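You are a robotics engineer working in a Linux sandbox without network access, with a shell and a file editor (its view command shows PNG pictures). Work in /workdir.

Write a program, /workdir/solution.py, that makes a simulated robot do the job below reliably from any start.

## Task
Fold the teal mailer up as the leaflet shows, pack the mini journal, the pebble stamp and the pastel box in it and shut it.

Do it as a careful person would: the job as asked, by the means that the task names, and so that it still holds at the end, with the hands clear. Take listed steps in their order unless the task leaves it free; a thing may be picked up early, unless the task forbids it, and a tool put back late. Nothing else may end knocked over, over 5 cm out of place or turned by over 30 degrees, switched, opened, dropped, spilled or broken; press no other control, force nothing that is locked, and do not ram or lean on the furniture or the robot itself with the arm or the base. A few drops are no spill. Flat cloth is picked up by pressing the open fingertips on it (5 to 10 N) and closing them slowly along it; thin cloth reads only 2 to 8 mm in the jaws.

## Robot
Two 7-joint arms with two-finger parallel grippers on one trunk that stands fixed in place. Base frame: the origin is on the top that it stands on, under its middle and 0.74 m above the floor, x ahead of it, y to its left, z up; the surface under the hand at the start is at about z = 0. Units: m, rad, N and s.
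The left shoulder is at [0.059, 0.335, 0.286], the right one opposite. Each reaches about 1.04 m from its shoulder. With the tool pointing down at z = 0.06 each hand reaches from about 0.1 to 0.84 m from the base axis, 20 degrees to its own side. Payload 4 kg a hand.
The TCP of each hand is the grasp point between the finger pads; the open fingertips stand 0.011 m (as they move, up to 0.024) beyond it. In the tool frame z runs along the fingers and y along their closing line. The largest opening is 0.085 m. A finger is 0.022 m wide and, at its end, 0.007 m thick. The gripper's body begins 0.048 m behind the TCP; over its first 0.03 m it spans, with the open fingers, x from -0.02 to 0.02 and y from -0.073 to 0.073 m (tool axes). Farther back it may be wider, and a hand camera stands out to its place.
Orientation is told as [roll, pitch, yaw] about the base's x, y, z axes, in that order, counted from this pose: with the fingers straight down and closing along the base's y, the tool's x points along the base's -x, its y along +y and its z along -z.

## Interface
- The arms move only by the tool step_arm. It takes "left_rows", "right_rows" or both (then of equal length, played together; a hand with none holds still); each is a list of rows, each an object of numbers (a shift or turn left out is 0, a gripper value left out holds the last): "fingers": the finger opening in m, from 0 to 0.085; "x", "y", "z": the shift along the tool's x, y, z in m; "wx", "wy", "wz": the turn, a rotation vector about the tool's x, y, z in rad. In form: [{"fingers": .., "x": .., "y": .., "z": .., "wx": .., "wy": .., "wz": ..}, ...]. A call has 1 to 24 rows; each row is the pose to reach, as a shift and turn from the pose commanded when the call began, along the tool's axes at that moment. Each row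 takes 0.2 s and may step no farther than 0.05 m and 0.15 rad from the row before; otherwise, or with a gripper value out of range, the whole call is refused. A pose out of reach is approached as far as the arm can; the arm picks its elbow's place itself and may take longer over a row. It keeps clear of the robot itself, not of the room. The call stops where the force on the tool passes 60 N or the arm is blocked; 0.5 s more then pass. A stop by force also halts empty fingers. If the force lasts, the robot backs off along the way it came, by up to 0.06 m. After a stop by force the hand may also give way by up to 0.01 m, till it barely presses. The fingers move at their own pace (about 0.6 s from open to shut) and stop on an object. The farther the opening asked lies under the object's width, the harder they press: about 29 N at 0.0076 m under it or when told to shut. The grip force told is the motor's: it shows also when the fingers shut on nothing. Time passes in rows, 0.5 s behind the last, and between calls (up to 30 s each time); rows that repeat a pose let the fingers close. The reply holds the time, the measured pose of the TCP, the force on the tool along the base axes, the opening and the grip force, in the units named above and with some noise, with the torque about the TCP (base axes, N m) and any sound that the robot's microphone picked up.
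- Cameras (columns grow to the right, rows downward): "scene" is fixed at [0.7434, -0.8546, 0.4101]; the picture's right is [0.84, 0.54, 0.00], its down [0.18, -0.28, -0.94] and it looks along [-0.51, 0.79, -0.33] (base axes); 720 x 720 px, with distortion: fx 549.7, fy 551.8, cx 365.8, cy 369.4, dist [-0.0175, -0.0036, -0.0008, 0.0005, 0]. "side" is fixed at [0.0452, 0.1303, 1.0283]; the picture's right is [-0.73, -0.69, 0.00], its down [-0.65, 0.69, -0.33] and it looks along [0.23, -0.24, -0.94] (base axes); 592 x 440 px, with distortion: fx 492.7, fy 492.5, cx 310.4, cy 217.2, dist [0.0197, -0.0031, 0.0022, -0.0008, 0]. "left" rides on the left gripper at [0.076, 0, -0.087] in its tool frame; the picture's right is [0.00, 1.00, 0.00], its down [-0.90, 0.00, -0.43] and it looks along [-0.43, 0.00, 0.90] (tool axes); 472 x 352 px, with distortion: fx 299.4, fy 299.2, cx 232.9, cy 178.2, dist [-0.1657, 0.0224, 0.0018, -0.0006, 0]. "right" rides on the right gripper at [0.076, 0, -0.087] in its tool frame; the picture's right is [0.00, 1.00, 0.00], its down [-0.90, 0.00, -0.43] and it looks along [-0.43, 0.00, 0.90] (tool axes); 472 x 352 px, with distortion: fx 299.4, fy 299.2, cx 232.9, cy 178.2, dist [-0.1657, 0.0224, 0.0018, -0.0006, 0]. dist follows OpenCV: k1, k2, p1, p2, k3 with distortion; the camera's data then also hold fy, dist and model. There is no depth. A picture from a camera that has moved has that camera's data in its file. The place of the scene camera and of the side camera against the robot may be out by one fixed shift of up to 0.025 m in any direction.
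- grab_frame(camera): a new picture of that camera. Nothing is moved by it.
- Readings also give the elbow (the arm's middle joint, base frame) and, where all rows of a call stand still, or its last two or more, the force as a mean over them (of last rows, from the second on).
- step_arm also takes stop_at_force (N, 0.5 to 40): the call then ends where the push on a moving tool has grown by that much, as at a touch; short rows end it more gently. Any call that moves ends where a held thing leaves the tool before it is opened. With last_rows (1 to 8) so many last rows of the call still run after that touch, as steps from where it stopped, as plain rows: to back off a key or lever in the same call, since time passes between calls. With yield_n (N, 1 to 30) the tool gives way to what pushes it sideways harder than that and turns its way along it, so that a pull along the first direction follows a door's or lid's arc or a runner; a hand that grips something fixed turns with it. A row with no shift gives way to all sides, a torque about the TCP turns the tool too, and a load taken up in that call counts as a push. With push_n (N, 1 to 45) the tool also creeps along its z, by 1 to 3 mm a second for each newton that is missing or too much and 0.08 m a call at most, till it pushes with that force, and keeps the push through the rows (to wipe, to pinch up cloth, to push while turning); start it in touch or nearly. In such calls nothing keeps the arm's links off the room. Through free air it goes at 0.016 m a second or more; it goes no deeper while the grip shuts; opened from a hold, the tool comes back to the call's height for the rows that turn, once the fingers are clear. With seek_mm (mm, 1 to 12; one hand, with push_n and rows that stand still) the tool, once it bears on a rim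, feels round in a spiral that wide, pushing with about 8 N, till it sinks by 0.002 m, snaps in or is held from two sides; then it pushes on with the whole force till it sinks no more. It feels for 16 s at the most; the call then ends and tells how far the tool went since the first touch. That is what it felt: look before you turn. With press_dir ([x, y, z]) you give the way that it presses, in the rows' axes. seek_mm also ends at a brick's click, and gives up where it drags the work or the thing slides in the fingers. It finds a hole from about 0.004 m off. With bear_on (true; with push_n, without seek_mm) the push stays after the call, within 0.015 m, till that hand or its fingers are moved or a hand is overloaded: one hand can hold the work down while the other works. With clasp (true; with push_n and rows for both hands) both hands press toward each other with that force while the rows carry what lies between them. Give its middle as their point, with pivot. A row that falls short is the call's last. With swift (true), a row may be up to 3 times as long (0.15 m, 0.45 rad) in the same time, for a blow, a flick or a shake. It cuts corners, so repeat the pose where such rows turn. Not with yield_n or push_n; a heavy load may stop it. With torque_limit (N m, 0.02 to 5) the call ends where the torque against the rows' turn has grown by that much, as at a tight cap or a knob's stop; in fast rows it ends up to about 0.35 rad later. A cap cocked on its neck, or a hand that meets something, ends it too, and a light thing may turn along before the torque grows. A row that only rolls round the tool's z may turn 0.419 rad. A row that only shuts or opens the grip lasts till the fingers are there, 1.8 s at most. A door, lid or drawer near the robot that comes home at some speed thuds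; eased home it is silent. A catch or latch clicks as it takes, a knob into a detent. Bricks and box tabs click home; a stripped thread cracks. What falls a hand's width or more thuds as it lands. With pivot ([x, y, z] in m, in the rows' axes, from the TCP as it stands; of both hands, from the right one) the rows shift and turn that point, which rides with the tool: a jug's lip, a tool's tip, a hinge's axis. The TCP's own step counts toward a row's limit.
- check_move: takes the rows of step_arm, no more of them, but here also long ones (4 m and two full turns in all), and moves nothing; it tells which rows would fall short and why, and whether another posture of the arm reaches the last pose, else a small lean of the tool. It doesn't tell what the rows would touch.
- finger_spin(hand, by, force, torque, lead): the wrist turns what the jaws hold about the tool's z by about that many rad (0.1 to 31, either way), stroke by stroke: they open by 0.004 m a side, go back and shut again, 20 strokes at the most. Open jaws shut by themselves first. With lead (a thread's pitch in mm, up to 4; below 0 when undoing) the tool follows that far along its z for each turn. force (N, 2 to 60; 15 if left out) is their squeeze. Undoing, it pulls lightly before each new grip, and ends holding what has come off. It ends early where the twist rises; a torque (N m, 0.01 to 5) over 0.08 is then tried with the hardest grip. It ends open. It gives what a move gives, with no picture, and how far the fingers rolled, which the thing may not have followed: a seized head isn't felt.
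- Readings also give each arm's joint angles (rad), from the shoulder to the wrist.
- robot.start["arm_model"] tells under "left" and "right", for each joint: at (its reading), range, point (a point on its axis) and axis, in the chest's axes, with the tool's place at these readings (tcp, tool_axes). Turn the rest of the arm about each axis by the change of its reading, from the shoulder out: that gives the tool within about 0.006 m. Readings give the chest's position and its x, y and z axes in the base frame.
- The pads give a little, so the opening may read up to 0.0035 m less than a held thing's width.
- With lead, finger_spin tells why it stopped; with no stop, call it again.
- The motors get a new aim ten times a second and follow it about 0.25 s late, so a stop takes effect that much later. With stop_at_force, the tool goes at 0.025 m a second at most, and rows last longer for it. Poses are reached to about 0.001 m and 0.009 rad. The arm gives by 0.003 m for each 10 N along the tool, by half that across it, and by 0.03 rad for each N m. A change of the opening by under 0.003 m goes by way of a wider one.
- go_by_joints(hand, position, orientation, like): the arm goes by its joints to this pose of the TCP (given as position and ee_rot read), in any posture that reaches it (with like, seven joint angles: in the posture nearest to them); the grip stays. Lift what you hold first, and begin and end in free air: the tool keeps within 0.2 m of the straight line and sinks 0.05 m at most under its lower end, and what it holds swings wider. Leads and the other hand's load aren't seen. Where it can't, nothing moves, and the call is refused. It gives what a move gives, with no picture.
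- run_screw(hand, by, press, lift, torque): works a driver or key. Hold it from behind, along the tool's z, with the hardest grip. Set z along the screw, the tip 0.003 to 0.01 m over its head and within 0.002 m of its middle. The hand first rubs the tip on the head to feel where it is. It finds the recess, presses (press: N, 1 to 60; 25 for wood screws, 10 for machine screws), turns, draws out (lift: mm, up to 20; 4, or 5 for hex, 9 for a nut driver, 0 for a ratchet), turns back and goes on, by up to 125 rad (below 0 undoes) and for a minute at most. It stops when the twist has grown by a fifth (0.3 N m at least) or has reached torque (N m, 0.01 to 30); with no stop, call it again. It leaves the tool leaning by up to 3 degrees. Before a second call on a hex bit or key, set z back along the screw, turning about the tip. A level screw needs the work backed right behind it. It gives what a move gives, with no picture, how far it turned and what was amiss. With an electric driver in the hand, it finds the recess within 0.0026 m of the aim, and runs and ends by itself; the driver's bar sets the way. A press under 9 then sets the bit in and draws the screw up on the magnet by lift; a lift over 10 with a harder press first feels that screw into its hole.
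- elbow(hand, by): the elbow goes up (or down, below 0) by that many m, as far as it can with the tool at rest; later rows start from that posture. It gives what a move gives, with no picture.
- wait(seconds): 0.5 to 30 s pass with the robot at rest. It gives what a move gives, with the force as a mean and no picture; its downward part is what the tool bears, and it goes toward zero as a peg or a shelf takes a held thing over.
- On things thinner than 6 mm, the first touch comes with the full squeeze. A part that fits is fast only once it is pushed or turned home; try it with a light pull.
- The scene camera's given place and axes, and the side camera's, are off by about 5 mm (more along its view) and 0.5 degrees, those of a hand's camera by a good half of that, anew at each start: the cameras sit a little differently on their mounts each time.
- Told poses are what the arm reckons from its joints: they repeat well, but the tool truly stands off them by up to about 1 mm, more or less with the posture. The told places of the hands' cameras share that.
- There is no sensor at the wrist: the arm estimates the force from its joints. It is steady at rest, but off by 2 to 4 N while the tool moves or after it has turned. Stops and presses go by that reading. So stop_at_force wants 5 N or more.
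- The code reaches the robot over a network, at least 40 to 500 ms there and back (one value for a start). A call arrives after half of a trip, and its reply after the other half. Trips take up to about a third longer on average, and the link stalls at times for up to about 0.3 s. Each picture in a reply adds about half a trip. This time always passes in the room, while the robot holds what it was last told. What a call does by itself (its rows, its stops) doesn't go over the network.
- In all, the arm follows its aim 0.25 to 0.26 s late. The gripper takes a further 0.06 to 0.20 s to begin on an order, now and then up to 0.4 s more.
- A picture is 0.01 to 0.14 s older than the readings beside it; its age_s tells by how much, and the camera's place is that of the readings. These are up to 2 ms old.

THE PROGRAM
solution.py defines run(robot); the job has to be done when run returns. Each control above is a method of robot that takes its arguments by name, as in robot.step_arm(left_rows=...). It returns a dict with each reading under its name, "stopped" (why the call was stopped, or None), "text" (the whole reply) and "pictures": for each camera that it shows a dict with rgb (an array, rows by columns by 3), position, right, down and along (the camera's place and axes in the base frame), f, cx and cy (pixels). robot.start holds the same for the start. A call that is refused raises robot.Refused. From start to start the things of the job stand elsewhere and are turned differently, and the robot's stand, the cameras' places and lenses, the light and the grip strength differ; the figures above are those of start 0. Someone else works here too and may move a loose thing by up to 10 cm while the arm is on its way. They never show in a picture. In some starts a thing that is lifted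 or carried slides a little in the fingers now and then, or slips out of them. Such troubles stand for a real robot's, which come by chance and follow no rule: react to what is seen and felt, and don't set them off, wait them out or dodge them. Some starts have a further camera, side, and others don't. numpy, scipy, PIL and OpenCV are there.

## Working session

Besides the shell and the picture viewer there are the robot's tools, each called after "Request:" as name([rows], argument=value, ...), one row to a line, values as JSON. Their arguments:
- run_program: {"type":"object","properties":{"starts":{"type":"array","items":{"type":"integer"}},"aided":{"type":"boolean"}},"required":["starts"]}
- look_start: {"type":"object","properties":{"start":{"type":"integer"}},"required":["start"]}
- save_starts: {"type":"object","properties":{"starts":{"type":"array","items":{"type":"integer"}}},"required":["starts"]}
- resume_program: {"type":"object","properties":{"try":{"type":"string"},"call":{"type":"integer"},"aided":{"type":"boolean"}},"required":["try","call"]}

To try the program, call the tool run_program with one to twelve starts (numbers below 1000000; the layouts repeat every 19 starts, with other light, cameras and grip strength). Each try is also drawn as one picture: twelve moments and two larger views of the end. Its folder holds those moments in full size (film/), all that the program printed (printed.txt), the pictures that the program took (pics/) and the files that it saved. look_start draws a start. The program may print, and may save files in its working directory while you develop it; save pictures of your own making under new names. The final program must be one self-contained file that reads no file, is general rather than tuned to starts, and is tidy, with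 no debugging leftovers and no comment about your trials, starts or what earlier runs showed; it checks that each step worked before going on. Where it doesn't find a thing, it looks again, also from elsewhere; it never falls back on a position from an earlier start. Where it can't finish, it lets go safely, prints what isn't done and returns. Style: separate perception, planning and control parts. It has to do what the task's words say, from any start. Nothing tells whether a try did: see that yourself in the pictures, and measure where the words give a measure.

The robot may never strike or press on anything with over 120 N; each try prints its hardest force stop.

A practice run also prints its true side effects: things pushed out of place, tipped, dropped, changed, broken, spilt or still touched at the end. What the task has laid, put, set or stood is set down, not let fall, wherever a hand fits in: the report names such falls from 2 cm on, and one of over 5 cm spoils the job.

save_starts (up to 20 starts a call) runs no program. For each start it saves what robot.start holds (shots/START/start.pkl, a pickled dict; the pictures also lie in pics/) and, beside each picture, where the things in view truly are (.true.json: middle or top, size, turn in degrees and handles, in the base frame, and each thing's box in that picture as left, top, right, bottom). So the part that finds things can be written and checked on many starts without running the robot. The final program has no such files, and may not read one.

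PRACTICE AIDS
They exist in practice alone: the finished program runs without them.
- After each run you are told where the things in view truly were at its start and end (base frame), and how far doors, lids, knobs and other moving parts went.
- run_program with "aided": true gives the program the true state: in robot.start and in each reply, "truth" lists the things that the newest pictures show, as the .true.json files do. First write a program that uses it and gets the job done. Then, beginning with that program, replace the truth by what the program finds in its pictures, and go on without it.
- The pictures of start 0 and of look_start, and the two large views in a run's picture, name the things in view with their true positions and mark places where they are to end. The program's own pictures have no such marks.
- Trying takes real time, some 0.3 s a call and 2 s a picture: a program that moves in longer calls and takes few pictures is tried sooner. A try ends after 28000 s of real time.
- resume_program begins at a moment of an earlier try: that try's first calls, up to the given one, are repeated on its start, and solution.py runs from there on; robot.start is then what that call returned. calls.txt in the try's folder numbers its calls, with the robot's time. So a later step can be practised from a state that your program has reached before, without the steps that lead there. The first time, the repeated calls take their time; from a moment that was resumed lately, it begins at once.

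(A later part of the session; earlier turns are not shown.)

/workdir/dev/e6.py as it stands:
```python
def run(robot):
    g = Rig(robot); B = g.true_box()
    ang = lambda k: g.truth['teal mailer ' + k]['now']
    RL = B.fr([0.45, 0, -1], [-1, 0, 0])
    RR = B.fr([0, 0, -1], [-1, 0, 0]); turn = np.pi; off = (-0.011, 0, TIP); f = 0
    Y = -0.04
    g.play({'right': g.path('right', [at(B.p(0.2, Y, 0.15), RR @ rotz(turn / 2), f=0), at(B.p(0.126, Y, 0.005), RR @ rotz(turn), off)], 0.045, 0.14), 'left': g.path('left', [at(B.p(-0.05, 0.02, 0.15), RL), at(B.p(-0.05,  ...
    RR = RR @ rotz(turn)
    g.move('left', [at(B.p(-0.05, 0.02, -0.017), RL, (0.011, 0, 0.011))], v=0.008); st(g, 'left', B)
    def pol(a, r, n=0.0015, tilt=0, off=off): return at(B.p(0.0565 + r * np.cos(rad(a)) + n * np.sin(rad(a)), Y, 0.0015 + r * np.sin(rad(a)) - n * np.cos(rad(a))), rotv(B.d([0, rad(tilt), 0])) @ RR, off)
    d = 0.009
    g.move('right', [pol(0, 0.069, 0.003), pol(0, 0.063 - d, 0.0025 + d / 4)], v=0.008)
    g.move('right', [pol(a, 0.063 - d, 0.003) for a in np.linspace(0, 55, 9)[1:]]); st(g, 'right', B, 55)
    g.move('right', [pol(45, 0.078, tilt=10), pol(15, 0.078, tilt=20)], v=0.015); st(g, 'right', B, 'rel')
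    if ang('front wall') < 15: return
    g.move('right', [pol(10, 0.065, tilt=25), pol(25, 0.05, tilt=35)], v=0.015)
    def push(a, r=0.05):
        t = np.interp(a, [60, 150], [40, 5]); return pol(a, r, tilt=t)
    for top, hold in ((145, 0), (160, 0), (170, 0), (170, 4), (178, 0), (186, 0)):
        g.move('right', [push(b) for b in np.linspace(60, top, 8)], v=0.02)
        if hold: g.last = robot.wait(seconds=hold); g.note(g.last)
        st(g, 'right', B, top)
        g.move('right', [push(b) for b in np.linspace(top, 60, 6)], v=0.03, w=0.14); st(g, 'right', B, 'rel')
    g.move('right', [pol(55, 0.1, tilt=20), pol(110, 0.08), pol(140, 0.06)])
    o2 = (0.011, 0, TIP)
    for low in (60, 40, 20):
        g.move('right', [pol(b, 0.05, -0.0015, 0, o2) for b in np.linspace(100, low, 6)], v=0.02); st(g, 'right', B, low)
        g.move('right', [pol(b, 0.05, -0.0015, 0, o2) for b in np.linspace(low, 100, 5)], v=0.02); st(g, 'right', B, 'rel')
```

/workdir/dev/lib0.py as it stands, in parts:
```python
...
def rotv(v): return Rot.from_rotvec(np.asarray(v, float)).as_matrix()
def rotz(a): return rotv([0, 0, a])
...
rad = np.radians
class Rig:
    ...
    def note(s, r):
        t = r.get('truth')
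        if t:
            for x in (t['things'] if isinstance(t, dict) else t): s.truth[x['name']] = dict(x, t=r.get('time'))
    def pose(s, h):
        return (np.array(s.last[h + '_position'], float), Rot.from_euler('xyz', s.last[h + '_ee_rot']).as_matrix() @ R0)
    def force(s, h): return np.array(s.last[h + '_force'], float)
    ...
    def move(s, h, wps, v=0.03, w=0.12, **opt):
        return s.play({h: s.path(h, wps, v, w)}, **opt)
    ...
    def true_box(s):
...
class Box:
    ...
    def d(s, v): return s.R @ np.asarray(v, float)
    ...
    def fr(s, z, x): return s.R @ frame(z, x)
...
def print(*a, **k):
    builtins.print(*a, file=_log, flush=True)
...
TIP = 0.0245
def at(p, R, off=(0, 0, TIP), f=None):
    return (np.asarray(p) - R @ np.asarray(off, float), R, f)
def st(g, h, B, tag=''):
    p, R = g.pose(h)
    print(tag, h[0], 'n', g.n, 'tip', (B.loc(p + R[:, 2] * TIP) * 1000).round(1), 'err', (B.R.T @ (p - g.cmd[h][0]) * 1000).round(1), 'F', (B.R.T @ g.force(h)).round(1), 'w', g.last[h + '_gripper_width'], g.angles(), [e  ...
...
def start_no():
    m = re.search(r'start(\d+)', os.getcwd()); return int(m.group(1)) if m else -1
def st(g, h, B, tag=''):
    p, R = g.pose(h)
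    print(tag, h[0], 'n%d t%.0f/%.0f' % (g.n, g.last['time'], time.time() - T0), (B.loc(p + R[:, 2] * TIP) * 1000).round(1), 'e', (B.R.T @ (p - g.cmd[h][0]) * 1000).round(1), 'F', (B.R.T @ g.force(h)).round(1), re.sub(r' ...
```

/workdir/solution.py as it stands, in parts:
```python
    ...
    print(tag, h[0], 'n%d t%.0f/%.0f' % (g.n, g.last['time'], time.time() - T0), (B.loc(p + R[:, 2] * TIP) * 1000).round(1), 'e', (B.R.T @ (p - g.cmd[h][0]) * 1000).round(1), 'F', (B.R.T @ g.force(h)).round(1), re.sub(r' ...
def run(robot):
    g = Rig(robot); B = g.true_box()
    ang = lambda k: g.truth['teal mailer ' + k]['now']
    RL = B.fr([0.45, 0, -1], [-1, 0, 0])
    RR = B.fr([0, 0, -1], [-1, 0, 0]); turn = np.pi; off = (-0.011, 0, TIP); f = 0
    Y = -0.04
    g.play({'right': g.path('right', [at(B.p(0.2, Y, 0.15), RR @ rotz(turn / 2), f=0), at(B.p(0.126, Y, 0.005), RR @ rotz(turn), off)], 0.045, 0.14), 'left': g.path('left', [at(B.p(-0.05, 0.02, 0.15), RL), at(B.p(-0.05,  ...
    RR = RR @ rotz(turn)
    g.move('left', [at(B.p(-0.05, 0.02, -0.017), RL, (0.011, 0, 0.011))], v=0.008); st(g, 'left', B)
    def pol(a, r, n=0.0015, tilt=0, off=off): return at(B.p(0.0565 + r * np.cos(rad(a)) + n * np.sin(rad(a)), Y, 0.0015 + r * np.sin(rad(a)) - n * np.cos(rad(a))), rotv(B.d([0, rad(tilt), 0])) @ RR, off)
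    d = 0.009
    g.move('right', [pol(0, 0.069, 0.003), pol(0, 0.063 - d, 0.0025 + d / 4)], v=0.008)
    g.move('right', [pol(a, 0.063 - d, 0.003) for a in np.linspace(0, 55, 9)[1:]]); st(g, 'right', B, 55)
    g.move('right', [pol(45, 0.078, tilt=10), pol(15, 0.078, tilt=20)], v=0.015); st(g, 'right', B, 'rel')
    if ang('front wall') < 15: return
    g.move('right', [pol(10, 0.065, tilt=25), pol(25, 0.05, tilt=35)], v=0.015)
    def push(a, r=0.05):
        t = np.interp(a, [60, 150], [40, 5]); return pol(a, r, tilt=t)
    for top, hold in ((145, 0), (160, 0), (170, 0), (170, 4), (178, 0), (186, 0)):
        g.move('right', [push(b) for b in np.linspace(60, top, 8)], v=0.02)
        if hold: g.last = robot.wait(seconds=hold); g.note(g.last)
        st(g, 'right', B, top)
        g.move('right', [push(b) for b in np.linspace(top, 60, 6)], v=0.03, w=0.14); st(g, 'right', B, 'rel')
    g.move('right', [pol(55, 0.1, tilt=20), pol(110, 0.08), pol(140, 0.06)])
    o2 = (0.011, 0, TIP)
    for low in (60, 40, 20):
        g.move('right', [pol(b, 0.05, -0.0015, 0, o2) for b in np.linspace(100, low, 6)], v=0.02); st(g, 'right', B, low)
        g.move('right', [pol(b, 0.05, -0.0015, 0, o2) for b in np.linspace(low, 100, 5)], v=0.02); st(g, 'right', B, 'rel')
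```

Request:
run_program(starts=[0], aided=true)

```text
start 0: the program ran to its end; ended at 60 s after 27 calls; force stops 0; side effects: swap box is still touched; picture: runs/007_start0/film.png
truly, at the start (base frame, m): teal mailer middle [0.308, -0.208, 0.002], turned 67.0 degrees; mini journal middle [0.22, 0.233, 0.015], turned 69.0 degrees; teal mailer inside top [0.304, -0.207, 0.003], turned 67.0 degrees; pebble stamp middle [0.317, 0.19, 0.016], turned 60.0 degrees; pastel box middle [0.404, 0.144, 0.015], turned 68.0 degrees; teal mailer right front ear middle [0.434, -0.131, 0.002], turned to -0.0 degrees (shut 90.0, open 0.0); narrow walnut board middle [0.307, 0.192, 0.003], turned 65.0 degrees; teal mailer front wall middle [0.389, -0.242, 0.002], turned to 0.0 degrees (shut 90.0, open 0.0); teal mailer right inner wall middle [0.385, -0.025, 0.002], turned to 0.0 degrees (shut 90.0, open 0.0); teal mailer right outer wall middle [0.358, -0.088, 0.002], turned to -0.0 degrees (shut 90.0, open 0.0); teal mailer right wall top middle [0.372, -0.056, 0.002], turned to 0.0 degrees (shut 90.0, open 0.0); teal mailer right back ear middle [0.274, -0.064, 0.002], turned to 0.0 degrees (shut 90.0, open 0.0); teal mailer left front ear middle [0.342, -0.353, 0.002], turned to -0.0 degrees (shut 90.0, open 0.0); teal mailer back wall middle [0.227, -0.174, 0.002], turned to -0.0 degrees (shut 90.0, open 0.0); teal mailer left outer wall middle [0.258, -0.328, 0.002], turned to -0.0 degrees (shut 90.0, open 0.0); teal mailer left wall top middle [0.244, -0.361, 0.002], turned to 0.0 degrees (shut 90.0, open 0.0)
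truly, at the end (base frame, m): teal mailer middle [0.313, -0.213, 0.002], turned 67.0 degrees; mini journal middle [0.22, 0.233, 0.015], turned 69.0 degrees; teal mailer inside top [0.309, -0.211, 0.003], turned 67.0 degrees; pebble stamp middle [0.317, 0.19, 0.016], turned 60.0 degrees; pastel box middle [0.404, 0.144, 0.015], turned 68.0 degrees; teal mailer back wall middle [0.231, -0.179, 0.002], turned to 0.2 degrees (shut 90.0, open 0.0); teal mailer front wall middle [0.381, -0.241, 0.028], turned to 56.1 degrees (shut 90.0, open 0.0); teal mailer left front ear middle [0.336, -0.353, 0.025], turned to -7.8 degrees (shut 90.0, open 0.0); teal mailer right back ear middle [0.279, -0.069, 0.002], turned to 0.1 degrees (shut 90.0, open 0.0); teal mailer right outer wall middle [0.363, -0.093, 0.002], turned to 0.9 degrees (shut 90.0, open 0.0); teal mailer left outer wall middle [0.262, -0.333, 0.002], turned to 0.7 degrees (shut 90.0, open 0.0); teal mailer lid middle [0.152, -0.145, 0.002], turned to -0.0 degrees (shut 90.0, open 0.0); teal mailer left back ear middle [0.186, -0.29, 0.002], turned to 0.1 degrees (shut 90.0, open 0.0); teal mailer left wall top middle [0.249, -0.365, 0.002], turned to -0.0 degrees (shut 90.0, open 0.0); teal mailer right wall top middle [0.376, -0.061, 0.003], turned to -0.0 degrees (shut 90.0, open 0.0); teal mailer right front ear middle [0.429, -0.132, 0.025], turned to -7.8 degrees (shut 90.0, open 0.0)
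truly, parts that move: teal mailer right front ear turns from 90 (shut) to 0 (open) degrees: -0 at the start, -78.8 to -0 on the way, -7.8 at the end; teal mailer front wall turns from 90 (shut) to 0 (open) degrees: 0 at the start, 0 to 162.4 on the way, 56.1 at the end; teal mailer right inner wall turns from 90 (shut) to 0 (open) degrees: 0 at the start, 0 to 0 on the way, 0 at the end; teal mailer right outer wall turns from 90 (shut) to 0 (open) degrees: -0 at the start, -0 to 0.9 on the way, 0.9 at the end; teal mailer right wall top turns from 90 (shut) to 0 (open) degrees: 0 at the start, 0 to 0 on the way, -0 at the end; teal mailer right back ear turns from 90 (shut) to 0 (open) degrees: 0 at the start, 0 to 0.1 on the way, 0.1 at the end; teal mailer left front ear turns from 90 (shut) to 0 (open) degrees: -0 at the start, -78.8 to -0 on the way, -7.8 at the end; teal mailer back wall turns from 90 (shut) to 0 (open) degrees: -0 at the start, -0 to 4.1 on the way, 0.2 at the end
```

```bash
/workdir/dev/lg
```

```text
22:44:11
== runs/007_start0
 l n3 t8/8 [-33.9 19.4 -5.9] e [ 0.4 -0.6 18.9] F [-6. 8.9 33.6] | [0.308, -0.209, 0.002] 67.0 tilt 0
55 r n5 t12/14 [108.5 -40.6 47.9] e [ 7.2 -0.5 3.9] F [11.5 -1.1 0.3] fw=49.9 low=0.6 row=0.9 | [0.308, -0.209, 0.002] 67.0 tilt 0
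rel r n6 t13/17 [142.4 -40.6 16.3] e [-0.2 -0.6 -0.2] F [ 0.1 2.3 -1.5] fw=20.4 low=0.6 row=0.9 | [0.308, -0.209, 0.002] 67.0 tilt 0
145 r n8 t17/24 [ 31.5 -39.8 33.1] e [4. 0.2 3. ] F [ 7.2 -0.2 -1.1] fw=138.3 lfe=-6.0 rfe=-6.0 | [0.308, -0.209, 0.002] 67.0 tilt 0
rel r n9 t19/28 [ 90.3 -40.3 37.4] e [-0.9 -0.4 0.4] F [-0.2 3.1 -2.7] fw=70.5 lfe=-0.6 rfe=-0.6 | [0.308, -0.209, 0.002] 67.0 tilt 0
160 r n10 t21/31 [ 27.1 -39.4 28.1] e [5.8 0.5 9. ] F [10.1 -1.5 16.8] fw=146.4 lfe=-23.2 rfe=-23.2 | [0.308, -0.209, 0.002] 67.0 tilt 0
rel r n11 t23/35 [ 90.4 -40.2 37.9] e [-0.8 -0.3 1. ] F [ 0.7 2.6 -2.1] fw=77.1 lfe=-11.8 rfe=-11.8 | [0.308, -0.209, 0.002] 67.0 tilt 0
170 r n12 t25/39 [ 25.6 -39.2 24.2] e [ 6.9 0.7 13.5] F [ 9.4 -4.2 26. ] fw=151.3 lfe=-39.2 rfe=-39.2 | [0.308, -0.209, 0.002] 67.0 tilt 0
rel r n13 t28/43 [ 90.7 -40.4 37.4] e [-0.5 -0.3 0.4] F [-0.6 2.1 -0.9] fw=82.5 lfe=-33.0 rfe=-33.0 | [0.308, -0.209, 0.002] 67.0 tilt 0
170 r n14 t35/53 [ 21.4 -39.8 17.6] e [2.7 0.1 6.9] F [ 6.2 -0.8 9.6] fw=160.5 lfe=-76.2 rfe=-76.2 | [0.308, -0.209, 0.002] 67.0 tilt 0
rel r n15 t37/58 [ 90.8 -40.2 37.6] e [-0.4 -0.2 0.7] F [-0.1 2.3 -1.8] fw=94.0 lfe=-41.8 rfe=-41.8 | [0.308, -0.209, 0.002] 67.0 tilt 0
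178 r n16 t40/62 [ 20.9 -39.7 16.2] e [ 3.2 0.3 12.4] F [ 4.4 0. 24.4] fw=161.8 lfe=-78.8 rfe=-78.8 | [0.308, -0.21, 0.002] 67.0 tilt 0
rel r n17 t42/66 [ 90.5 -39.7 37.3] e [-0.8 0.4 0.4] F [-0.2 3.9 -2.5] fw=94.9 lfe=-42.8 rfe=-42.8 | [0.308, -0.21, 0.002] 67.0 tilt 0
186 r n18 t45/72 [ 20.2 -39.4 15.6] e [ 2.8 0.6 18.8] F [-0.6 -1.3 39.4] fw=162.4 lfe=-78.8 rfe=-78.8 | [0.308, -0.21, 0.002] 67.0 tilt 0
rel r n19 t48/77 [ 90.1 -40.4 37.8] e [-1.2 -0.4 0.9] F [ 1.2 1.9 -1. ] fw=95.7 lfe=-43.6 rfe=-43.6 | [0.308, -0.21, 0.002] 67.0 tilt 0
60 r n21 t52/83 [ 63.3 -41. 50.4] e [-5.7 -1. 4.8] F [-13.1 1.2 12.5] bw=4.1 fw=63.8 lfe=-42.8 low=0.7 rfe=-43.4 row=0.7 | [0.309, -0.211, 0.005] 67.0 tilt 4
rel r n22 t54/86 [ 35.2 -40.2 51. ] e [-0.1 -0.2 0.5] F [-0.4 0.3 -5.1] fw=81.4 lfe=-41.0 low=0.7 rfe=-40.9 row=0.8 | [0.31, -0.211, 0.002] 67.0 tilt 0
40 r n23 t55/89 [ 81.9 -39.8 35.2] e [-0.8 0.2 0.4] F [-3.5 -0.8 -3.2] fw=46.3 lfe=-5.4 low=0.8 rfe=-5.4 row=0.9 | [0.313, -0.213, 0.002] 67.0 tilt 0
rel r n24 t57/91 [ 34.5 -40.1 50.8] e [-0.8 -0.1 0.3] F [-0.2 1.9 -4.7] fw=74.9 lfe=-21.2 low=0.8 rfe=-21.1 row=0.9 | [0.313, -0.213, 0.002] 67.0 tilt 0
20 r n25 t59/95 [ 92.1 -40.3 21. ] e [ 0.1 -0.4 1. ] F [-3. 2.8 -1.4] fw=24.5 lfe=-2.1 low=0.7 rfe=-21.1? row=0.9 | [0.313, -0.213, 0.002] 67.0 tilt 0
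rel r n26 t60/97 [ 34.9 -40.6 51.1] e [-0.5 -0.6 0.6] F [ 1.1 1.8 -5.2] fw=56.1 lfe=-7.8 low=0.7 rfe=-7.7 row=0.9 | [0.313, -0.213, 0.002] 67.0 tilt 0
```

```bash
cd /workdir/dev && python3 - <<'E'
s=open('e6.py').read()
i=s.index("    for top, hold in")
s=s[:i]+'''    o2 = (0.011, 0, TIP)
    def fwd(top, hold=0):
        g.move('right', [push(b) for b in np.linspace(45, top, 7)], v=0.02, w=0.14)
        if hold: g.last = robot.wait(seconds=hold); g.note(g.last)
        a = ang('front wall'); F = g.force('right')
        g.move('right', [push(b) for b in np.linspace(top, 50, 5)], v=0.03, w=0.14); print('fwd', a, ang('front wall'), (B.R.T @ (F - g.force('right'))).round(1))
    def back(low):
        g.move('right', [pol(50, 0.09, tilt=20), pol(100, 0.08), pol(135, 0.06)] + [pol(b, 0.05, -0.0015, 0, o2) for b in np.linspace(115, low, 6)], v=0.025, w=0.14)
        a = ang('front wall')
        g.move('right', [pol(b, 0.05, -0.0015, 0, o2) for b in np.linspace(low, 110, 4)] + [pol(110, 0.08, -0.0015, 0, o2), pol(60, 0.09, tilt=10), pol(30, 0.075, tilt=30), pol(30, 0.055, tilt=40)], v=0.025, w=0.14); print('back', a, ang('front wall'))
    fwd(132); fwd(132); fwd(132, 4); back(45); fwd(132); back(40); fwd(132); back(20); fwd(100); fwd(132)
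    st(g, 'right', B)
    # swap roles: right holds, left lifts the right inner wall
    p, R = g.cmd['left']
    RL = B.fr([0, 0, -1], [0, 1, 0]); RH = B.fr([0, 0.3, -1], [0, -1, 0])
    g.move('left', [(p + [0, 0, 0.12], R, 0), at(B.p(0, 0.24, 0.1), RL, off), at(B.p(0, 0.236, 0.005), RL, off)], v=0.045, w=0.14)
    g.move('right', [at(B.p(0.12, -0.04, 0.12), RR, f=0.06), at(B.p(0, -0.03, 0.12), RH), at(B.p(0, -0.03, 0.01), RH, (-0.011, 0, 0.02))], v=0.045, w=0.14)
    g.move('right', [at(B.p(0, -0.03, -0.012), RH, (0.011, 0, 0.02))], v=0.008); st(g, 'right', B, 'hold')
    def sp(a, r, n=0.003, tilt=0): return at(B.p(0, 0.1645 + r * np.cos(rad(a)) + n * np.sin(rad(a)), 0.0015 + r * np.sin(rad(a)) - n * np.cos(rad(a))), rotv(B.d([-rad(tilt), 0, 0])) @ RL, off)
    g.move('left', [sp(0, 0.07), sp(0, 0.0635 - 0.007, 0.004)], v=0.008); st(g, 'left', B, 'push')
    for a0, a1 in ((0, 15), (15, 40), (40, 65), (65, 85)):
        g.move('left', [sp(a, 0.0635 - 0.007) for a in np.linspace(a0, a1, 5)[1:]]); st(g, 'left', B, a1)
    g.move('left', [sp(70, 0.08), sp(20, 0.085, tilt=20)], v=0.02); st(g, 'left', B, 'rel')
'''
open('e7.py','w').write(s)
E
cat lib0.py e7.py > ../solution.py
```

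```text
(no output)
```

Request:
run_program(starts=[0], aided=true)

```text
start 0: the program ran to its end; ended at 88 s after 37 calls; force stops 0; side effects: none; picture: runs/008_start0/film.png
truly, at the start (base frame, m): teal mailer middle [0.308, -0.208, 0.002], turned 67.0 degrees; mini journal middle [0.22, 0.233, 0.015], turned 69.0 degrees; teal mailer inside top [0.304, -0.207, 0.003], turned 67.0 degrees; pebble stamp middle [0.317, 0.19, 0.016], turned 60.0 degrees; pastel box middle [0.404, 0.144, 0.015], turned 68.0 degrees; teal mailer right front ear middle [0.434, -0.131, 0.002], turned to -0.0 degrees (shut 90.0, open 0.0); narrow walnut board middle [0.307, 0.192, 0.003], turned 65.0 degrees; teal mailer front wall middle [0.389, -0.242, 0.002], turned to 0.0 degrees (shut 90.0, open 0.0); teal mailer right inner wall middle [0.385, -0.025, 0.002], turned to 0.0 degrees (shut 90.0, open 0.0); teal mailer right outer wall middle [0.358, -0.088, 0.002], turned to -0.0 degrees (shut 90.0, open 0.0); teal mailer right wall top middle [0.372, -0.056, 0.002], turned to 0.0 degrees (shut 90.0, open 0.0); teal mailer right back ear middle [0.274, -0.064, 0.002], turned to 0.0 degrees (shut 90.0, open 0.0); teal mailer left front ear middle [0.342, -0.353, 0.002], turned to -0.0 degrees (shut 90.0, open 0.0); teal mailer back wall middle [0.227, -0.174, 0.002], turned to -0.0 degrees (shut 90.0, open 0.0); teal mailer left outer wall middle [0.258, -0.328, 0.002], turned to -0.0 degrees (shut 90.0, open 0.0); teal mailer left wall top middle [0.244, -0.361, 0.002], turned to 0.0 degrees (shut 90.0, open 0.0)
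truly, at the end (base frame, m): teal mailer middle [0.308, -0.21, 0.002], turned 67.0 degrees; mini journal middle [0.22, 0.233, 0.015], turned 69.0 degrees; teal mailer inside top [0.304, -0.208, 0.003], turned 67.0 degrees; pebble stamp middle [0.317, 0.19, 0.016], turned 60.0 degrees; pastel box middle [0.404, 0.144, 0.015], turned 68.0 degrees; teal mailer front wall middle [0.372, -0.237, 0.03], turned to 65.5 degrees (shut 90.0, open 0.0); teal mailer back wall middle [0.227, -0.176, 0.002], turned to 0.0 degrees (shut 90.0, open 0.0); teal mailer left front ear middle [0.325, -0.347, 0.029], turned to -0.0 degrees (shut 90.0, open 0.0); teal mailer left outer wall middle [0.257, -0.33, 0.002], turned to 0.2 degrees (shut 90.0, open 0.0); teal mailer right inner wall middle [0.385, -0.026, 0.002], turned to -0.0 degrees (shut 90.0, open 0.0); teal mailer left back ear middle [0.181, -0.287, 0.002], turned to 0.0 degrees (shut 90.0, open 0.0); teal mailer right front ear middle [0.418, -0.126, 0.029], turned to -0.1 degrees (shut 90.0, open 0.0); teal mailer right wall top middle [0.372, -0.058, 0.002], turned to -0.0 degrees (shut 90.0, open 0.0); teal mailer right outer wall middle [0.358, -0.09, 0.002], turned to 0.2 degrees (shut 90.0, open 0.0); teal mailer left wall top middle [0.244, -0.362, 0.002], turned to -0.0 degrees (shut 90.0, open 0.0); teal mailer right back ear middle [0.275, -0.066, 0.002], turned to 0.1 degrees (shut 90.0, open 0.0)
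truly, parts that move: teal mailer right front ear turns from 90 (shut) to 0 (open) degrees: -0 at the start, -0.1 to -0 on the way, -0.1 at the end; teal mailer front wall turns from 90 (shut) to 0 (open) degrees: 0 at the start, 0 to 130.5 on the way, 65.5 at the end; teal mailer right inner wall turns from 90 (shut) to 0 (open) degrees: 0 at the start, 0 to 0 on the way, -0 at the end; teal mailer right outer wall turns from 90 (shut) to 0 (open) degrees: -0 at the start, -0 to 0.9 on the way, 0.2 at the end; teal mailer right wall top turns from 90 (shut) to 0 (open) degrees: 0 at the start, 0 to 0 on the way, -0 at the end; teal mailer right back ear turns from 90 (shut) to 0 (open) degrees: 0 at the start, 0 to 0.1 on the way, 0.1 at the end; teal mailer left front ear turns from 90 (shut) to 0 (open) degrees: -0 at the start, -0 to -0 on the way, -0 at the end; teal mailer back wall turns from 90 (shut) to 0 (open) degrees: -0 at the start, -0 to 0.3 on the way, 0 at the end
```

```bash
/workdir/dev/lg
```

```text
22:47:14
== runs/008_start0
 l n3 t8/9 [-33.9 19.4 -5.9] e [ 0.4 -0.6 18.9] F [-6. 8.9 33.6] | [0.308, -0.209, 0.002] 67.0 tilt 0
55 r n5 t12/15 [108.5 -40.6 47.9] e [ 7.2 -0.5 3.9] F [11.5 -1.1 0.3] fw=49.9 low=0.6 row=0.9 | [0.308, -0.209, 0.002] 67.0 tilt 0
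rel r n6 t13/18 [142.4 -40.6 16.3] e [-0.2 -0.6 -0.2] F [ 0.1 2.3 -1.5] fw=20.4 low=0.6 row=0.9 | [0.308, -0.209, 0.002] 67.0 tilt 0
fwd 129.6 65.3 [ 3. -0.2 -1.1]
fwd 129.9 68.5 [ 3. -1.3 -1.7]
fwd 129.9 75.6 [ 4.9 -0.6 1.8]
back 45.9 60.2
fwd 130.1 76.0 [ 2. -2.1 -0.2]
back 41.5 60.6
fwd 130.5 76.3 [ 1.9 -2.5 -3.5]
back 21.2 45.5
fwd 100.3 61.0 [ 3.9 1.6 -2.3]
fwd 130.5 65.6 [4.4 0. 0. ]
 r n27 t68/102 [ 97.5 -40.5 32. ] e [-0.7 -0.5 0.2] F [-0.8 2.4 -1.7] fw=65.6 | [0.308, -0.211, 0.002] 67.0 tilt 0
 !! off left [-0.0113 -0.016 0.0938] 0.17 ['left hand out of reach, approached as far as the arm can: row 14 (row 14: joint 7 at its end (1 is at the shoulder); short by 0.005 m and 0.035 rad)', "left joints allow a turn about the tool's z of: [0.0, -6.283]"]
 !! off right [0.0026 0.0065 0.0944] 0.005 ['right hand out of reach, approached as far as the arm can: row 18 (row 18: joint 4 at its end (1 is at the shoulder); short by 0.016 m and 0.0 rad)', "right joints allow a turn about the tool's z of: [1.396, -6.283]"]
 !! off right [0.0026 0.0075 0.0943] 0.005 ["right joints allow a turn about the tool's z of: [1.571, -6.283]"]
hold r n30 t79/113 [ -0.6 -10.3 81.1] e [-0.5 7.9 94.3] F [-0.2 2.3 -3.2] fw=65.5 | [0.308, -0.21, 0.002] 67.0 tilt 0
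 !! off left [-0.0094 -0.0168 0.0945] 0.17 ["left joints allow a turn about the tool's z of: [0.0, -6.283]"]
push l n31 t80/114 [ -1.3 212.1 92. ] e [ -2.2 -19.2 94.5] F [ 2.6 1.5 -2.2] fw=65.5 | [0.308, -0.21, 0.002] 67.0 tilt 0
 !! off left [-0.0099 -0.0166 0.0952] 0.17 ["left joints allow a turn about the tool's z of: [0.0, -6.283]"]
15 l n32 t81/115 [ -1.8 210.9 108.4] e [ -2.7 -19.1 95.2] F [ 2.2 1.8 -4.2] fw=65.5 | [0.308, -0.21, 0.002] 67.0 tilt 0
 !! off left [-0.0092 -0.0157 0.0954] 0.17 ["left joints allow a turn about the tool's z of: [0.0, -6.283]"]
40 l n33 t83/117 [ -1.4 201.9 130.9] e [ -2.4 -18. 95.4] F [ 1.6 2.1 -4.9] fw=65.5 | [0.308, -0.21, 0.002] 67.0 tilt 0
 !! off left [-0.0062 -0.0163 0.0958] 0.17 ["left joints allow a turn about the tool's z of: [0.0, -6.283]"]
65 l n34 t84/119 [ 1.5 183.8 147.2] e [ 0.6 -17.5 95.8] F [ 2.4 1.6 -3.5] fw=65.5 | [0.308, -0.21, 0.002] 67.0 tilt 0
 !! off left [-0.0036 -0.017 0.0968] 0.17 ["left joints allow a turn about the tool's z of: [0.0, -6.283]"]
85 l n35 t86/120 [ 4.2 165.5 154.3] e [ 3.3 -17.1 96.8] F [ 3.5 1.3 -2.7] fw=65.5 | [0.308, -0.21, 0.002] 67.0 tilt 0
 !! off left [-0.0205 -0.0327 0.114 ] 0.198 ['left hand out of reach, approached as far as the arm can: row 5 (row 5: joint 6, 7 at its end (1 is at the shoulder); short by 0.009 m and 0.052 rad)', "left joints allow a turn about the tool's z of: [0.0, -6.109]"]
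rel l n36 t88/122 [ -4.6 220.1 137.3] e [ -6.3 -38. 114. ] F [ 3.8 0.3 -2.5] fw=65.5 | [0.308, -0.21, 0.002] 67.0 tilt 0 left hand out of reach, approached as far as the arm can: row 5 (row 5: joint 6, 7 at its end (1 is at the shoulder); short by 0.009 m and 0.052 rad)
```

```bash
cd /workdir/dev
cat > arm.py <<'E'
import numpy as np
from scipy.spatial.transform import Rotation as Rot
def rotv(v): return Rot.from_rotvec(np.asarray(v,float)).as_matrix()
def logr(R): return Rot.from_matrix(R).as_rotvec()
class Arm:
    def __init__(s,m,chest):
        s.at=np.array(m['at']); s.lo,s.hi=np.array(m['range']).T; s.pt=np.array(m['point'])+chest; s.ax=np.array(m['axis']); s.ax/=np.linalg.norm(s.ax,axis=1)[:,None]
        s.tcp=np.array(m['tcp'])+chest; s.R=Rot.from_matrix(np.array(m['tool_axes']).T).as_matrix()
    def fk(s,q):
        R=np.eye(3);t=np.zeros(3);P=[];A=[]
        Q=Rot.from_rotvec(s.ax*(q-s.at)[:,None]).as_matrix()
        for i in range(7):
            P.append(R@s.pt[i]+t);A.append(R@s.ax[i])
            t=t+R@(s.pt[i]-Q[i]@s.pt[i]);R=R@Q[i]
        return R@s.tcp+t,R@s.R,np.array(P),np.array(A)
    def ik(s,q,p,R,n=6):
        q=np.array(q,float)
        for _ in range(n):
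            x,Q,P,A=s.fk(q); e=np.r_[p-x,logr(R@Q.T)]
            J=np.vstack([np.cross(A,x-P).T,A.T]); q+=J.T@np.linalg.solve(J@J.T+1e-5*np.eye(6),e)
        return q
E
python3 - <<'E'
import pickle,numpy as np
from arm import *
np.set_printoptions(suppress=True,precision=3)
st=pickle.load(open('../shots/0/start.pkl','rb'))
R0=np.diag([-1.,1,-1])
for h in ('left','right'):
    a=Arm(st['arm_model'][h],np.array(st['chest position']))
    x,R,P,A=a.fk(np.zeros(7)); print(h,x,R.T.round(2).tolist(),P.round(3).tolist(),A.round(2).tolist())
a=Arm(st['arm_model']['left'],np.array(st['chest position']))
q=a.at.copy()
def go(q,p,R,n=10):
    x,Q=a.fk(q)[:2]; w=logr(Q.T@R)
    for k in range(1,n+1): q=a.ik(q,x+(np.array(p)-x)*k/n,Q@rotv(w*k/n))
    return q
q=go(q,[.45,.35,.25],R0);print(q,'real -0.665, 0.361, -0.819, 1.735, 0.283, 1.171, 2.906')
q=go(q,[.45,.12,.17],R0);q=go(q,[.45,.12,.17],rotv([0,0,np.pi/2])@R0);print(q,'real 0.257, 0.492, -0.337, 1.717, 0.187, 0.967, 0.906')
for s in range(0,19,2):
    st=pickle.load(open(f'../shots/{s}/start.pkl','rb')); print(s,st['left_position'],st['right_position'],st['left_joint angles'][::2],st['right_joint angles'][::2],st['pictures']['left']['f'])
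E
```

```text
left [0.06  0.328 1.33 ] [[-1.0, -0.0, 0.0], [0.0, -1.0, -0.0], [0.0, -0.0, 1.0]] [[0.06, 0.33, 0.157], [0.06, 0.335, 0.286], [0.06, 0.342, 0.496], [0.06, 0.335, 0.706], [0.06, 0.329, 0.915], [0.06, 0.329, 1.021], [0.06, 0.328, 1.188]] [[0.0, 0.0, -1.0], [-0.0, 1.0, 0.0], [-0.0, 0.0, 1.0], [-0.0, 1.0, 0.0], [0.0, -0.0, 1.0], [-0.0, 1.0, 0.0], [0.0, -0.0, 1.0]]
right [ 0.06  -0.329  1.33 ] [[-1.0, -0.0, 0.0], [0.0, -1.0, -0.0], [0.0, -0.0, 1.0]] [[0.06, -0.33, 0.157], [0.06, -0.335, 0.286], [0.06, -0.342, 0.496], [0.06, -0.335, 0.707], [0.06, -0.329, 0.915], [0.06, -0.329, 1.021], [0.06, -0.329, 1.188]] [[0.0, 0.0, 1.0], [-0.0, 1.0, 0.0], [0.0, 0.0, -1.0], [-0.0, 1.0, 0.0], [-0.0, 0.0, -1.0], [-0.0, 1.0, 0.0], [-0.0, 0.0, -1.0]]
[-0.66   0.362 -0.817  1.735  0.284  1.169  2.905] real -0.665, 0.361, -0.819, 1.735, 0.283, 1.171, 2.906
[ 0.268  0.487 -0.322  1.722  0.181  0.962  0.911] real 0.257, 0.492, -0.337, 1.717, 0.187, 0.967, 0.906
0 [0.5188, 0.1621, 0.2334] [0.4227, -0.181, 0.3091] [-0.094, -0.745, 0.41, 2.454] [-0.222, -0.81, 0.223, 2.525] 299.4
2 [0.5413, -0.0464, 0.2983] [0.4625, -0.5589, 0.3277] [0.63, -0.094, 0.066, 2.452] [-0.103, 0.644, -0.236, -2.405] 299.4
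4 [0.3745, -0.0352, 0.2502] [0.4837, -0.5227, 0.2383] [0.726, -0.204, 0.096, 2.201] [0.017, 0.686, -0.316, -2.421] 299.4
6 [0.5411, -0.0551, 0.2971] [0.4598, -0.5958, 0.2498] [0.668, -0.016, 0.012, 2.464] [-0.34, 0.384, -0.176, -2.396] 299.4
8 [0.4303, 0.1626, 0.2474] [0.42, -0.187, 0.3388] [-0.065, -0.665, 0.244, 2.475] [-0.281, -0.871, 0.218, 2.541] 299.4
10 [0.3741, -0.0407, 0.3375] [0.3872, -0.4279, 0.3087] [0.93, 0.106, -0.044, 2.313] [0.635, 1.054, -0.108, -2.697] 299.4
12 [0.208, 0.7823, 0.2983] [0.3759, 0.0092, 0.275] [-0.89, 0.576, -0.237, -1.677] [0.82, 0.003, -0.002, 2.325] 299.4
14 [0.3783, 0.5001, 0.3178] [0.3707, 0.0616, 0.3219] [0.01, 0.586, -0.077, -2.553] [0.922, 0.04, -0.017, 2.258] 299.4
16 [0.3727, -0.0515, 0.3299] [0.4354, -0.4512, 0.2627] [0.944, 0.105, -0.045, 2.297] [0.487, 1.105, -0.353, -2.436] 299.4
18 [0.4327, 0.1565, 0.3131] [0.4932, -0.2285, 0.2481] [-0.035, -0.641, 0.19, 2.519] [-0.38, -0.97, 0.471, 2.482] 299.4
```

```bash
cd /workdir/dev && python3 - <<'E'
s=open('e7.py').read()
i=s.index("    fwd(132); fwd(132)")
s=s[:i].replace('def run(robot):','def run(robot):\n    if start_no() == 9: return drag(robot)')+'''    fwd(138, 5); fwd(138, 10); fwd(138, 15); fwd(138, 30)
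    g.last = robot.wait(seconds=10); g.note(g.last); st(g, 'right', B)
def drag(robot):
    g = Rig(robot); B = g.true_box(); o = (0, 0, 0.011)
    R = R0; c = B.p(-0.02, 0, 0)
    g.move('right', [at(c + [0, 0, 0.15], R, o), at(c + [0, 0, 0.008], R, o)], v=0.045)
    c[2] = -0.001
    g.move('right', [at(c, R, o)], v=0.005); st(g, 'right', B, 'press')
    c += [0.02, -0.10, 0]
    g.move('right', [at(c, R, o)], v=0.012); st(g, 'right', B, 'shift .02 -.10')
    R = rotz(rad(-20)) @ R
    g.move('right', [at(c, R, o)], w=0.06); st(g, 'right', B, 'turn -20')
    R = rotz(rad(-20)) @ R; c += [0, -0.08, 0]
    g.move('right', [at(c, R, o)], v=0.012); st(g, 'right', B, 'both -20, -.08')
    g.move('right', [(c + [0.05, -0.1, 0.1], rotz(rad(90)) @ R0, 0)], v=0.045, w=0.14)
    Rl = rotz(rad(-90)) @ R0
    g.last = robot.go_by_joints(hand='left', position=[0.33, 0.2, 0.1], orientation=[0, 0, -np.pi / 2]); g.cmd['left'] = g.pose('left')
    print(g.last['left_joint angles'], g.last['right_joint angles'], g.last['right_position'])
    def probe(h, to):
        p, R = g.cmd[h]; rows = [dict(zip('xyz', map(float, R.T @ (np.array(to) - p) * k / 24))) for k in range(1, 25)]
        r = robot.check_move(**{h + '_rows': rows}); print(h, p, to, list(r), r['text'][:420])
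    probe('right', [0.33, 0.2, 0.1]); probe('right', [0.0, 0.0, 0.1]); probe('right', [0.06, 0.33, 0.02]); probe('left', [0.06, 0.33, 0.02])
'''
open('e8.py','w').write(s)
E
cat lib0.py e8.py > ../solution.py
```

```text
(no output)
```

Request:
run_program(starts=[0,9], aided=true)

```text
start 0: the program ran to its end; ended at 105 s after 20 calls; force stops 0; side effects: swap box is still touched; picture: runs/009_start0/film.png
truly, at the start (base frame, m): teal mailer middle [0.308, -0.208, 0.002], turned 67.0 degrees; mini journal middle [0.22, 0.233, 0.015], turned 69.0 degrees; teal mailer inside top [0.304, -0.207, 0.003], turned 67.0 degrees; pebble stamp middle [0.317, 0.19, 0.016], turned 60.0 degrees; pastel box middle [0.404, 0.144, 0.015], turned 68.0 degrees; teal mailer right front ear middle [0.434, -0.131, 0.002], turned to -0.0 degrees (shut 90.0, open 0.0); narrow walnut board middle [0.307, 0.192, 0.003], turned 65.0 degrees; teal mailer front wall middle [0.389, -0.242, 0.002], turned to 0.0 degrees (shut 90.0, open 0.0); teal mailer right inner wall middle [0.385, -0.025, 0.002], turned to 0.0 degrees (shut 90.0, open 0.0); teal mailer right outer wall middle [0.358, -0.088, 0.002], turned to -0.0 degrees (shut 90.0, open 0.0); teal mailer right wall top middle [0.372, -0.056, 0.002], turned to 0.0 degrees (shut 90.0, open 0.0); teal mailer right back ear middle [0.274, -0.064, 0.002], turned to 0.0 degrees (shut 90.0, open 0.0); teal mailer left front ear middle [0.342, -0.353, 0.002], turned to -0.0 degrees (shut 90.0, open 0.0); teal mailer back wall middle [0.227, -0.174, 0.002], turned to -0.0 degrees (shut 90.0, open 0.0); teal mailer left outer wall middle [0.258, -0.328, 0.002], turned to -0.0 degrees (shut 90.0, open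 0.0); teal mailer left wall top middle [0.244, -0.361, 0.002], turned to 0.0 degrees (shut 90.0, open 0.0)
truly, at the end (base frame, m): teal mailer middle [0.308, -0.211, 0.002], turned 67.0 degrees; mini journal middle [0.22, 0.233, 0.015], turned 69.0 degrees; teal mailer inside top [0.304, -0.209, 0.003], turned 67.0 degrees; pebble stamp middle [0.317, 0.19, 0.016], turned 60.0 degrees; pastel box middle [0.404, 0.144, 0.015], turned 68.0 degrees; teal mailer back wall middle [0.227, -0.176, 0.002], turned to 0.1 degrees (shut 90.0, open 0.0); teal mailer front wall middle [0.365, -0.235, 0.032], turned to 80.3 degrees (shut 90.0, open 0.0); teal mailer left front ear middle [0.318, -0.345, 0.031], turned to -1.3 degrees (shut 90.0, open 0.0); teal mailer right back ear middle [0.275, -0.066, 0.002], turned to 0.1 degrees (shut 90.0, open 0.0); teal mailer right outer wall middle [0.359, -0.091, 0.002], turned to 0.2 degrees (shut 90.0, open 0.0); teal mailer lid middle [0.147, -0.142, 0.002], turned to -0.1 degrees (shut 90.0, open 0.0); teal mailer right front ear middle [0.412, -0.125, 0.031], turned to -1.3 degrees (shut 90.0, open 0.0); teal mailer left back ear middle [0.181, -0.287, 0.002], turned to 0.0 degrees (shut 90.0, open 0.0); teal mailer right wall top middle [0.372, -0.059, 0.002], turned to -0.0 degrees (shut 90.0, open 0.0); teal mailer left outer wall middle [0.257, -0.33, 0.002], turned to 0.1 degrees (shut 90.0, open 0.0); teal mailer right lid wing middle [0.19, -0.041, 0.002], turned to -0.0 degrees (shut 90.0, open 0.0)
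truly, parts that move: teal mailer right front ear turns from 90 (shut) to 0 (open) degrees: -0 at the start, -1.9 to -0 on the way, -1.3 at the end; teal mailer front wall turns from 90 (shut) to 0 (open) degrees: 0 at the start, 0 to 135.5 on the way, 80.3 at the end; teal mailer right inner wall turns from 90 (shut) to 0 (open) degrees: 0 at the start, 0 to 0 on the way, 0 at the end; teal mailer right outer wall turns from 90 (shut) to 0 (open) degrees: -0 at the start, -0 to 0.9 on the way, 0.2 at the end; teal mailer right wall top turns from 90 (shut) to 0 (open) degrees: 0 at the start, 0 to 0 on the way, -0 at the end; teal mailer right back ear turns from 90 (shut) to 0 (open) degrees: 0 at the start, 0 to 0.1 on the way, 0.1 at the end; teal mailer left front ear turns from 90 (shut) to 0 (open) degrees: -0 at the start, -1.9 to -0 on the way, -1.3 at the end; teal mailer back wall turns from 90 (shut) to 0 (open) degrees: -0 at the start, -0 to 0.2 on the way, 0.1 at the end

start 9: the program ran to its end; ended at 18 s after 11 calls; force stops 0; side effects: none; picture: runs/009_start9/film.png
truly, at the start (base frame, m): teal mailer middle [0.238, 0.247, 0.002], turned 109.0 degrees; mini journal middle [0.28, 0.578, 0.015], turned -160.0 degrees; teal mailer inside top [0.234, 0.246, 0.003], turned 109.0 degrees; pebble stamp middle [0.249, 0.679, 0.016], turned -169.0 degrees; pastel box middle [0.227, 0.775, 0.015], turned -161.0 degrees; narrow walnut board middle [0.254, 0.67, 0.003], turned -164.0 degrees; teal mailer left front ear middle [0.359, 0.163, 0.002], turned to -0.0 degrees (shut 90.0, open 0.0); teal mailer left inner wall middle [0.304, 0.059, 0.002], turned to 0.0 degrees (shut 90.0, open 0.0); teal mailer left wall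 top middle [0.292, 0.092, 0.002], turned to 0.0 degrees (shut 90.0, open 0.0); teal mailer left outer wall middle [0.281, 0.125, 0.002], turned to -0.0 degrees (shut 90.0, open 0.0); teal mailer front wall middle [0.321, 0.276, 0.002], turned to 0.0 degrees (shut 90.0, open 0.0); teal mailer left back ear middle [0.196, 0.106, 0.002], turned to 0.0 degrees (shut 90.0, open 0.0); teal mailer back wall middle [0.155, 0.218, 0.002], turned to -0.0 degrees (shut 90.0, open 0.0); teal mailer right inner wall middle [0.172, 0.435, 0.002], turned to 0.0 degrees (shut 90.0, open 0.0); teal mailer left lid wing middle [0.109, 0.086, 0.002], turned to 0.0 degrees (shut 90.0, open 0.0); teal mailer right front ear middle [0.28, 0.389, 0.002], turned to -0.0 degrees (shut 90.0, open 0.0)
truly, at the end (base frame, m): teal mailer middle [0.269, 0.167, 0.002], turned 102.0 degrees; mini journal middle [0.28, 0.578, 0.015], turned -160.0 degrees; teal mailer inside top [0.265, 0.166, 0.003], turned 102.0 degrees; pebble stamp middle [0.249, 0.679, 0.016], turned -169.0 degrees; pastel box middle [0.227, 0.775, 0.015], turned -161.0 degrees; teal mailer left inner wall middle [0.311, -0.028, 0.002], turned to 0.1 degrees (shut 90.0, open 0.0); teal mailer front wall middle [0.355, 0.185, 0.002], turned to 0.1 degrees (shut 90.0, open 0.0); teal mailer left wall top middle [0.304, 0.006, 0.002], turned to 0.2 degrees (shut 90.0, open 0.0); teal mailer left outer wall middle [0.297, 0.04, 0.002], turned to 0.0 degrees (shut 90.0, open 0.0); teal mailer right front ear middle [0.329, 0.303, 0.002], turned to 0.0 degrees (shut 90.0, open 0.0); teal mailer left back ear middle [0.21, 0.032, 0.002], turned to -0.0 degrees (shut 90.0, open 0.0); teal mailer right outer wall middle [0.242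, 0.294, 0.002], turned to -0.0 degrees (shut 90.0, open 0.0); teal mailer left front ear middle [0.379, 0.068, 0.002], turned to 0.0 degrees (shut 90.0, open 0.0); teal mailer back wall middle [0.183, 0.149, 0.002], turned to 0.0 degrees (shut 90.0, open 0.0); teal mailer right wall top middle [0.235, 0.328, 0.002], turned to 0.0 degrees (shut 90.0, open 0.0); teal mailer left lid wing middle [0.122, 0.023, 0.002], turned to 0.1 degrees (shut 90.0, open 0.0)
truly, parts that move: teal mailer left front ear turns from 90 (shut) to 0 (open) degrees: -0 at the start, -0 to -0 on the way, 0 at the end; teal mailer left inner wall turns from 90 (shut) to 0 (open) degrees: 0 at the start, 0 to 0.1 on the way, 0.1 at the end; teal mailer left wall top turns from 90 (shut) to 0 (open) degrees: 0 at the start, 0 to 0.2 on the way, 0.2 at the end; teal mailer left outer wall turns from 90 (shut) to 0 (open) degrees: -0 at the start, -0 to -0 on the way, 0 at the end; teal mailer front wall turns from 90 (shut) to 0 (open) degrees: 0 at the start, 0 to 0.1 on the way, 0.1 at the end; teal mailer left back ear turns from 90 (shut) to 0 (open) degrees: 0 at the start, 0 to 0.2 on the way, -0 at the end; teal mailer back wall turns from 90 (shut) to 0 (open) degrees: -0 at the start, -0 to -0 on the way, 0 at the end; teal mailer right inner wall turns from 90 (shut) to 0 (open) degrees: 0 at the start, 0 to 0 on the way, 0 at the end
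```

```bash
/workdir/dev/lg 2
```

```text
22:53:20
== runs/009_start0
 l n3 t8/9 [-33.9 19.4 -5.9] e [ 0.4 -0.6 18.9] F [-6. 8.9 33.6] | [0.308, -0.209, 0.002] 67.0 tilt 0
55 r n5 t12/15 [108.5 -40.6 47.9] e [ 7.2 -0.5 3.9] F [11.5 -1.1 0.3] fw=49.9 low=0.6 row=0.9 | [0.308, -0.209, 0.002] 67.0 tilt 0
rel r n6 t13/18 [142.4 -40.6 16.3] e [-0.2 -0.6 -0.2] F [ 0.1 2.3 -1.5] fw=20.4 low=0.6 row=0.9 | [0.308, -0.209, 0.002] 67.0 tilt 0
fwd 134.9 78.2 [ 5.5 -1.3 -2.8]
fwd 134.9 80.0 [ 3.1 -2.9 1.5]
fwd 135.2 80.3 [ 4.1 -0. 0.8]
fwd 135.2 80.3 [ 5.1 -2.1 0.1]
 r n15 t105/134 [ 97.7 -40. 32.1] e [-0.5 -0. 0.4] F [-0.8 2.8 -2.5] fw=80.3 lfe=-1.3 rfe=-1.3 | [0.308, -0.211, 0.002] 67.0 tilt 0
== runs/009_start9
press r n2 t4/4 [-19.6 -0.3 -10.9] e [ 0.4 -0.3 3.6] F [-0.7 -2.4 7. ] | [0.238, 0.248, 0.002] 109.0 tilt 0
shift .02 -.10 r n3 t6/9 [-33.1 -98.3 -11.4] e [0.9 2.5 3.1] F [-0.4 2. 6.1] | [0.249, 0.209, 0.002] 108.0 tilt 0
turn -20 r n4 t8/13 [ -31.9 -100.9 -11.4] e [2. 0. 3.1] F [ 1. -0.7 8.9] | [0.251, 0.209, 0.002] 107.0 tilt 0
both -20, -.08 r n5 t10/17 [ -58.9 -174.1 -11.3] e [1.3 2.3 3.2] F [0.6 2.6 5.2] | [0.267, 0.166, 0.002] 100.0 tilt 0
[0.108, 0.386, -0.426, 2.258, 0.298, 0.55, -2.332] [0.246, 0.675, -0.955, 2.037, 0.761, 0.831, 3.065] [0.2894, -0.0401, 0.0994]
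right [ 0.2891 -0.0396 0.099 ] [0.33, 0.2, 0.1] ['stopped', 'text', 'right hand would fall short', 'truth', 'pictures'] right hand would fall short: row 16, 17, 18, 19, 20, 21, 22, 23, 24 (row 16: the arm would meet the other arm; short by 0.01 m and 0.0 rad; no clear posture reaches the last pose from here; it does with the tool turned by [0.0, -0.524, 0.0] rad about the base axes)
right [ 0.2891 -0.0396 0.099 ] [0.0, 0.0, 0.1] ['stopped', 'text', 'right hand would fall short', 'truth', 'pictures'] right hand would fall short: row 19, 20, 21, 22, 23, 24 (row 19: the arm would meet the robot's body; short by 0.006 m and 0.0 rad; no clear posture reaches the last pose from here)
right [ 0.2891 -0.0396 0.099 ] [0.06, 0.33, 0.02] ['stopped', 'text', 'right hand would fall short', 'truth', 'pictures'] right hand would fall short: row 19, 20, 21, 22, 23, 24 (row 19: the arm would meet the other arm; short by 0.017 m and 0.0 rad; no clear posture reaches the last pose from here)
left [0.3297 0.2 0.0998] [0.06, 0.33, 0.02] ['stopped', 'text', 'left hand would fall short', 'truth', 'pictures'] left hand would fall short: row 7, 8, 9, 10, 11, 12, 13, 14, 15, 16, 17, 18, 19, 20, 21, 22, 23, 24 (row 7: joint 4 at its end (1 is at the shoulder); short by 0.004 m and 0.0 rad; no clear posture reaches the last pose from here)
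```

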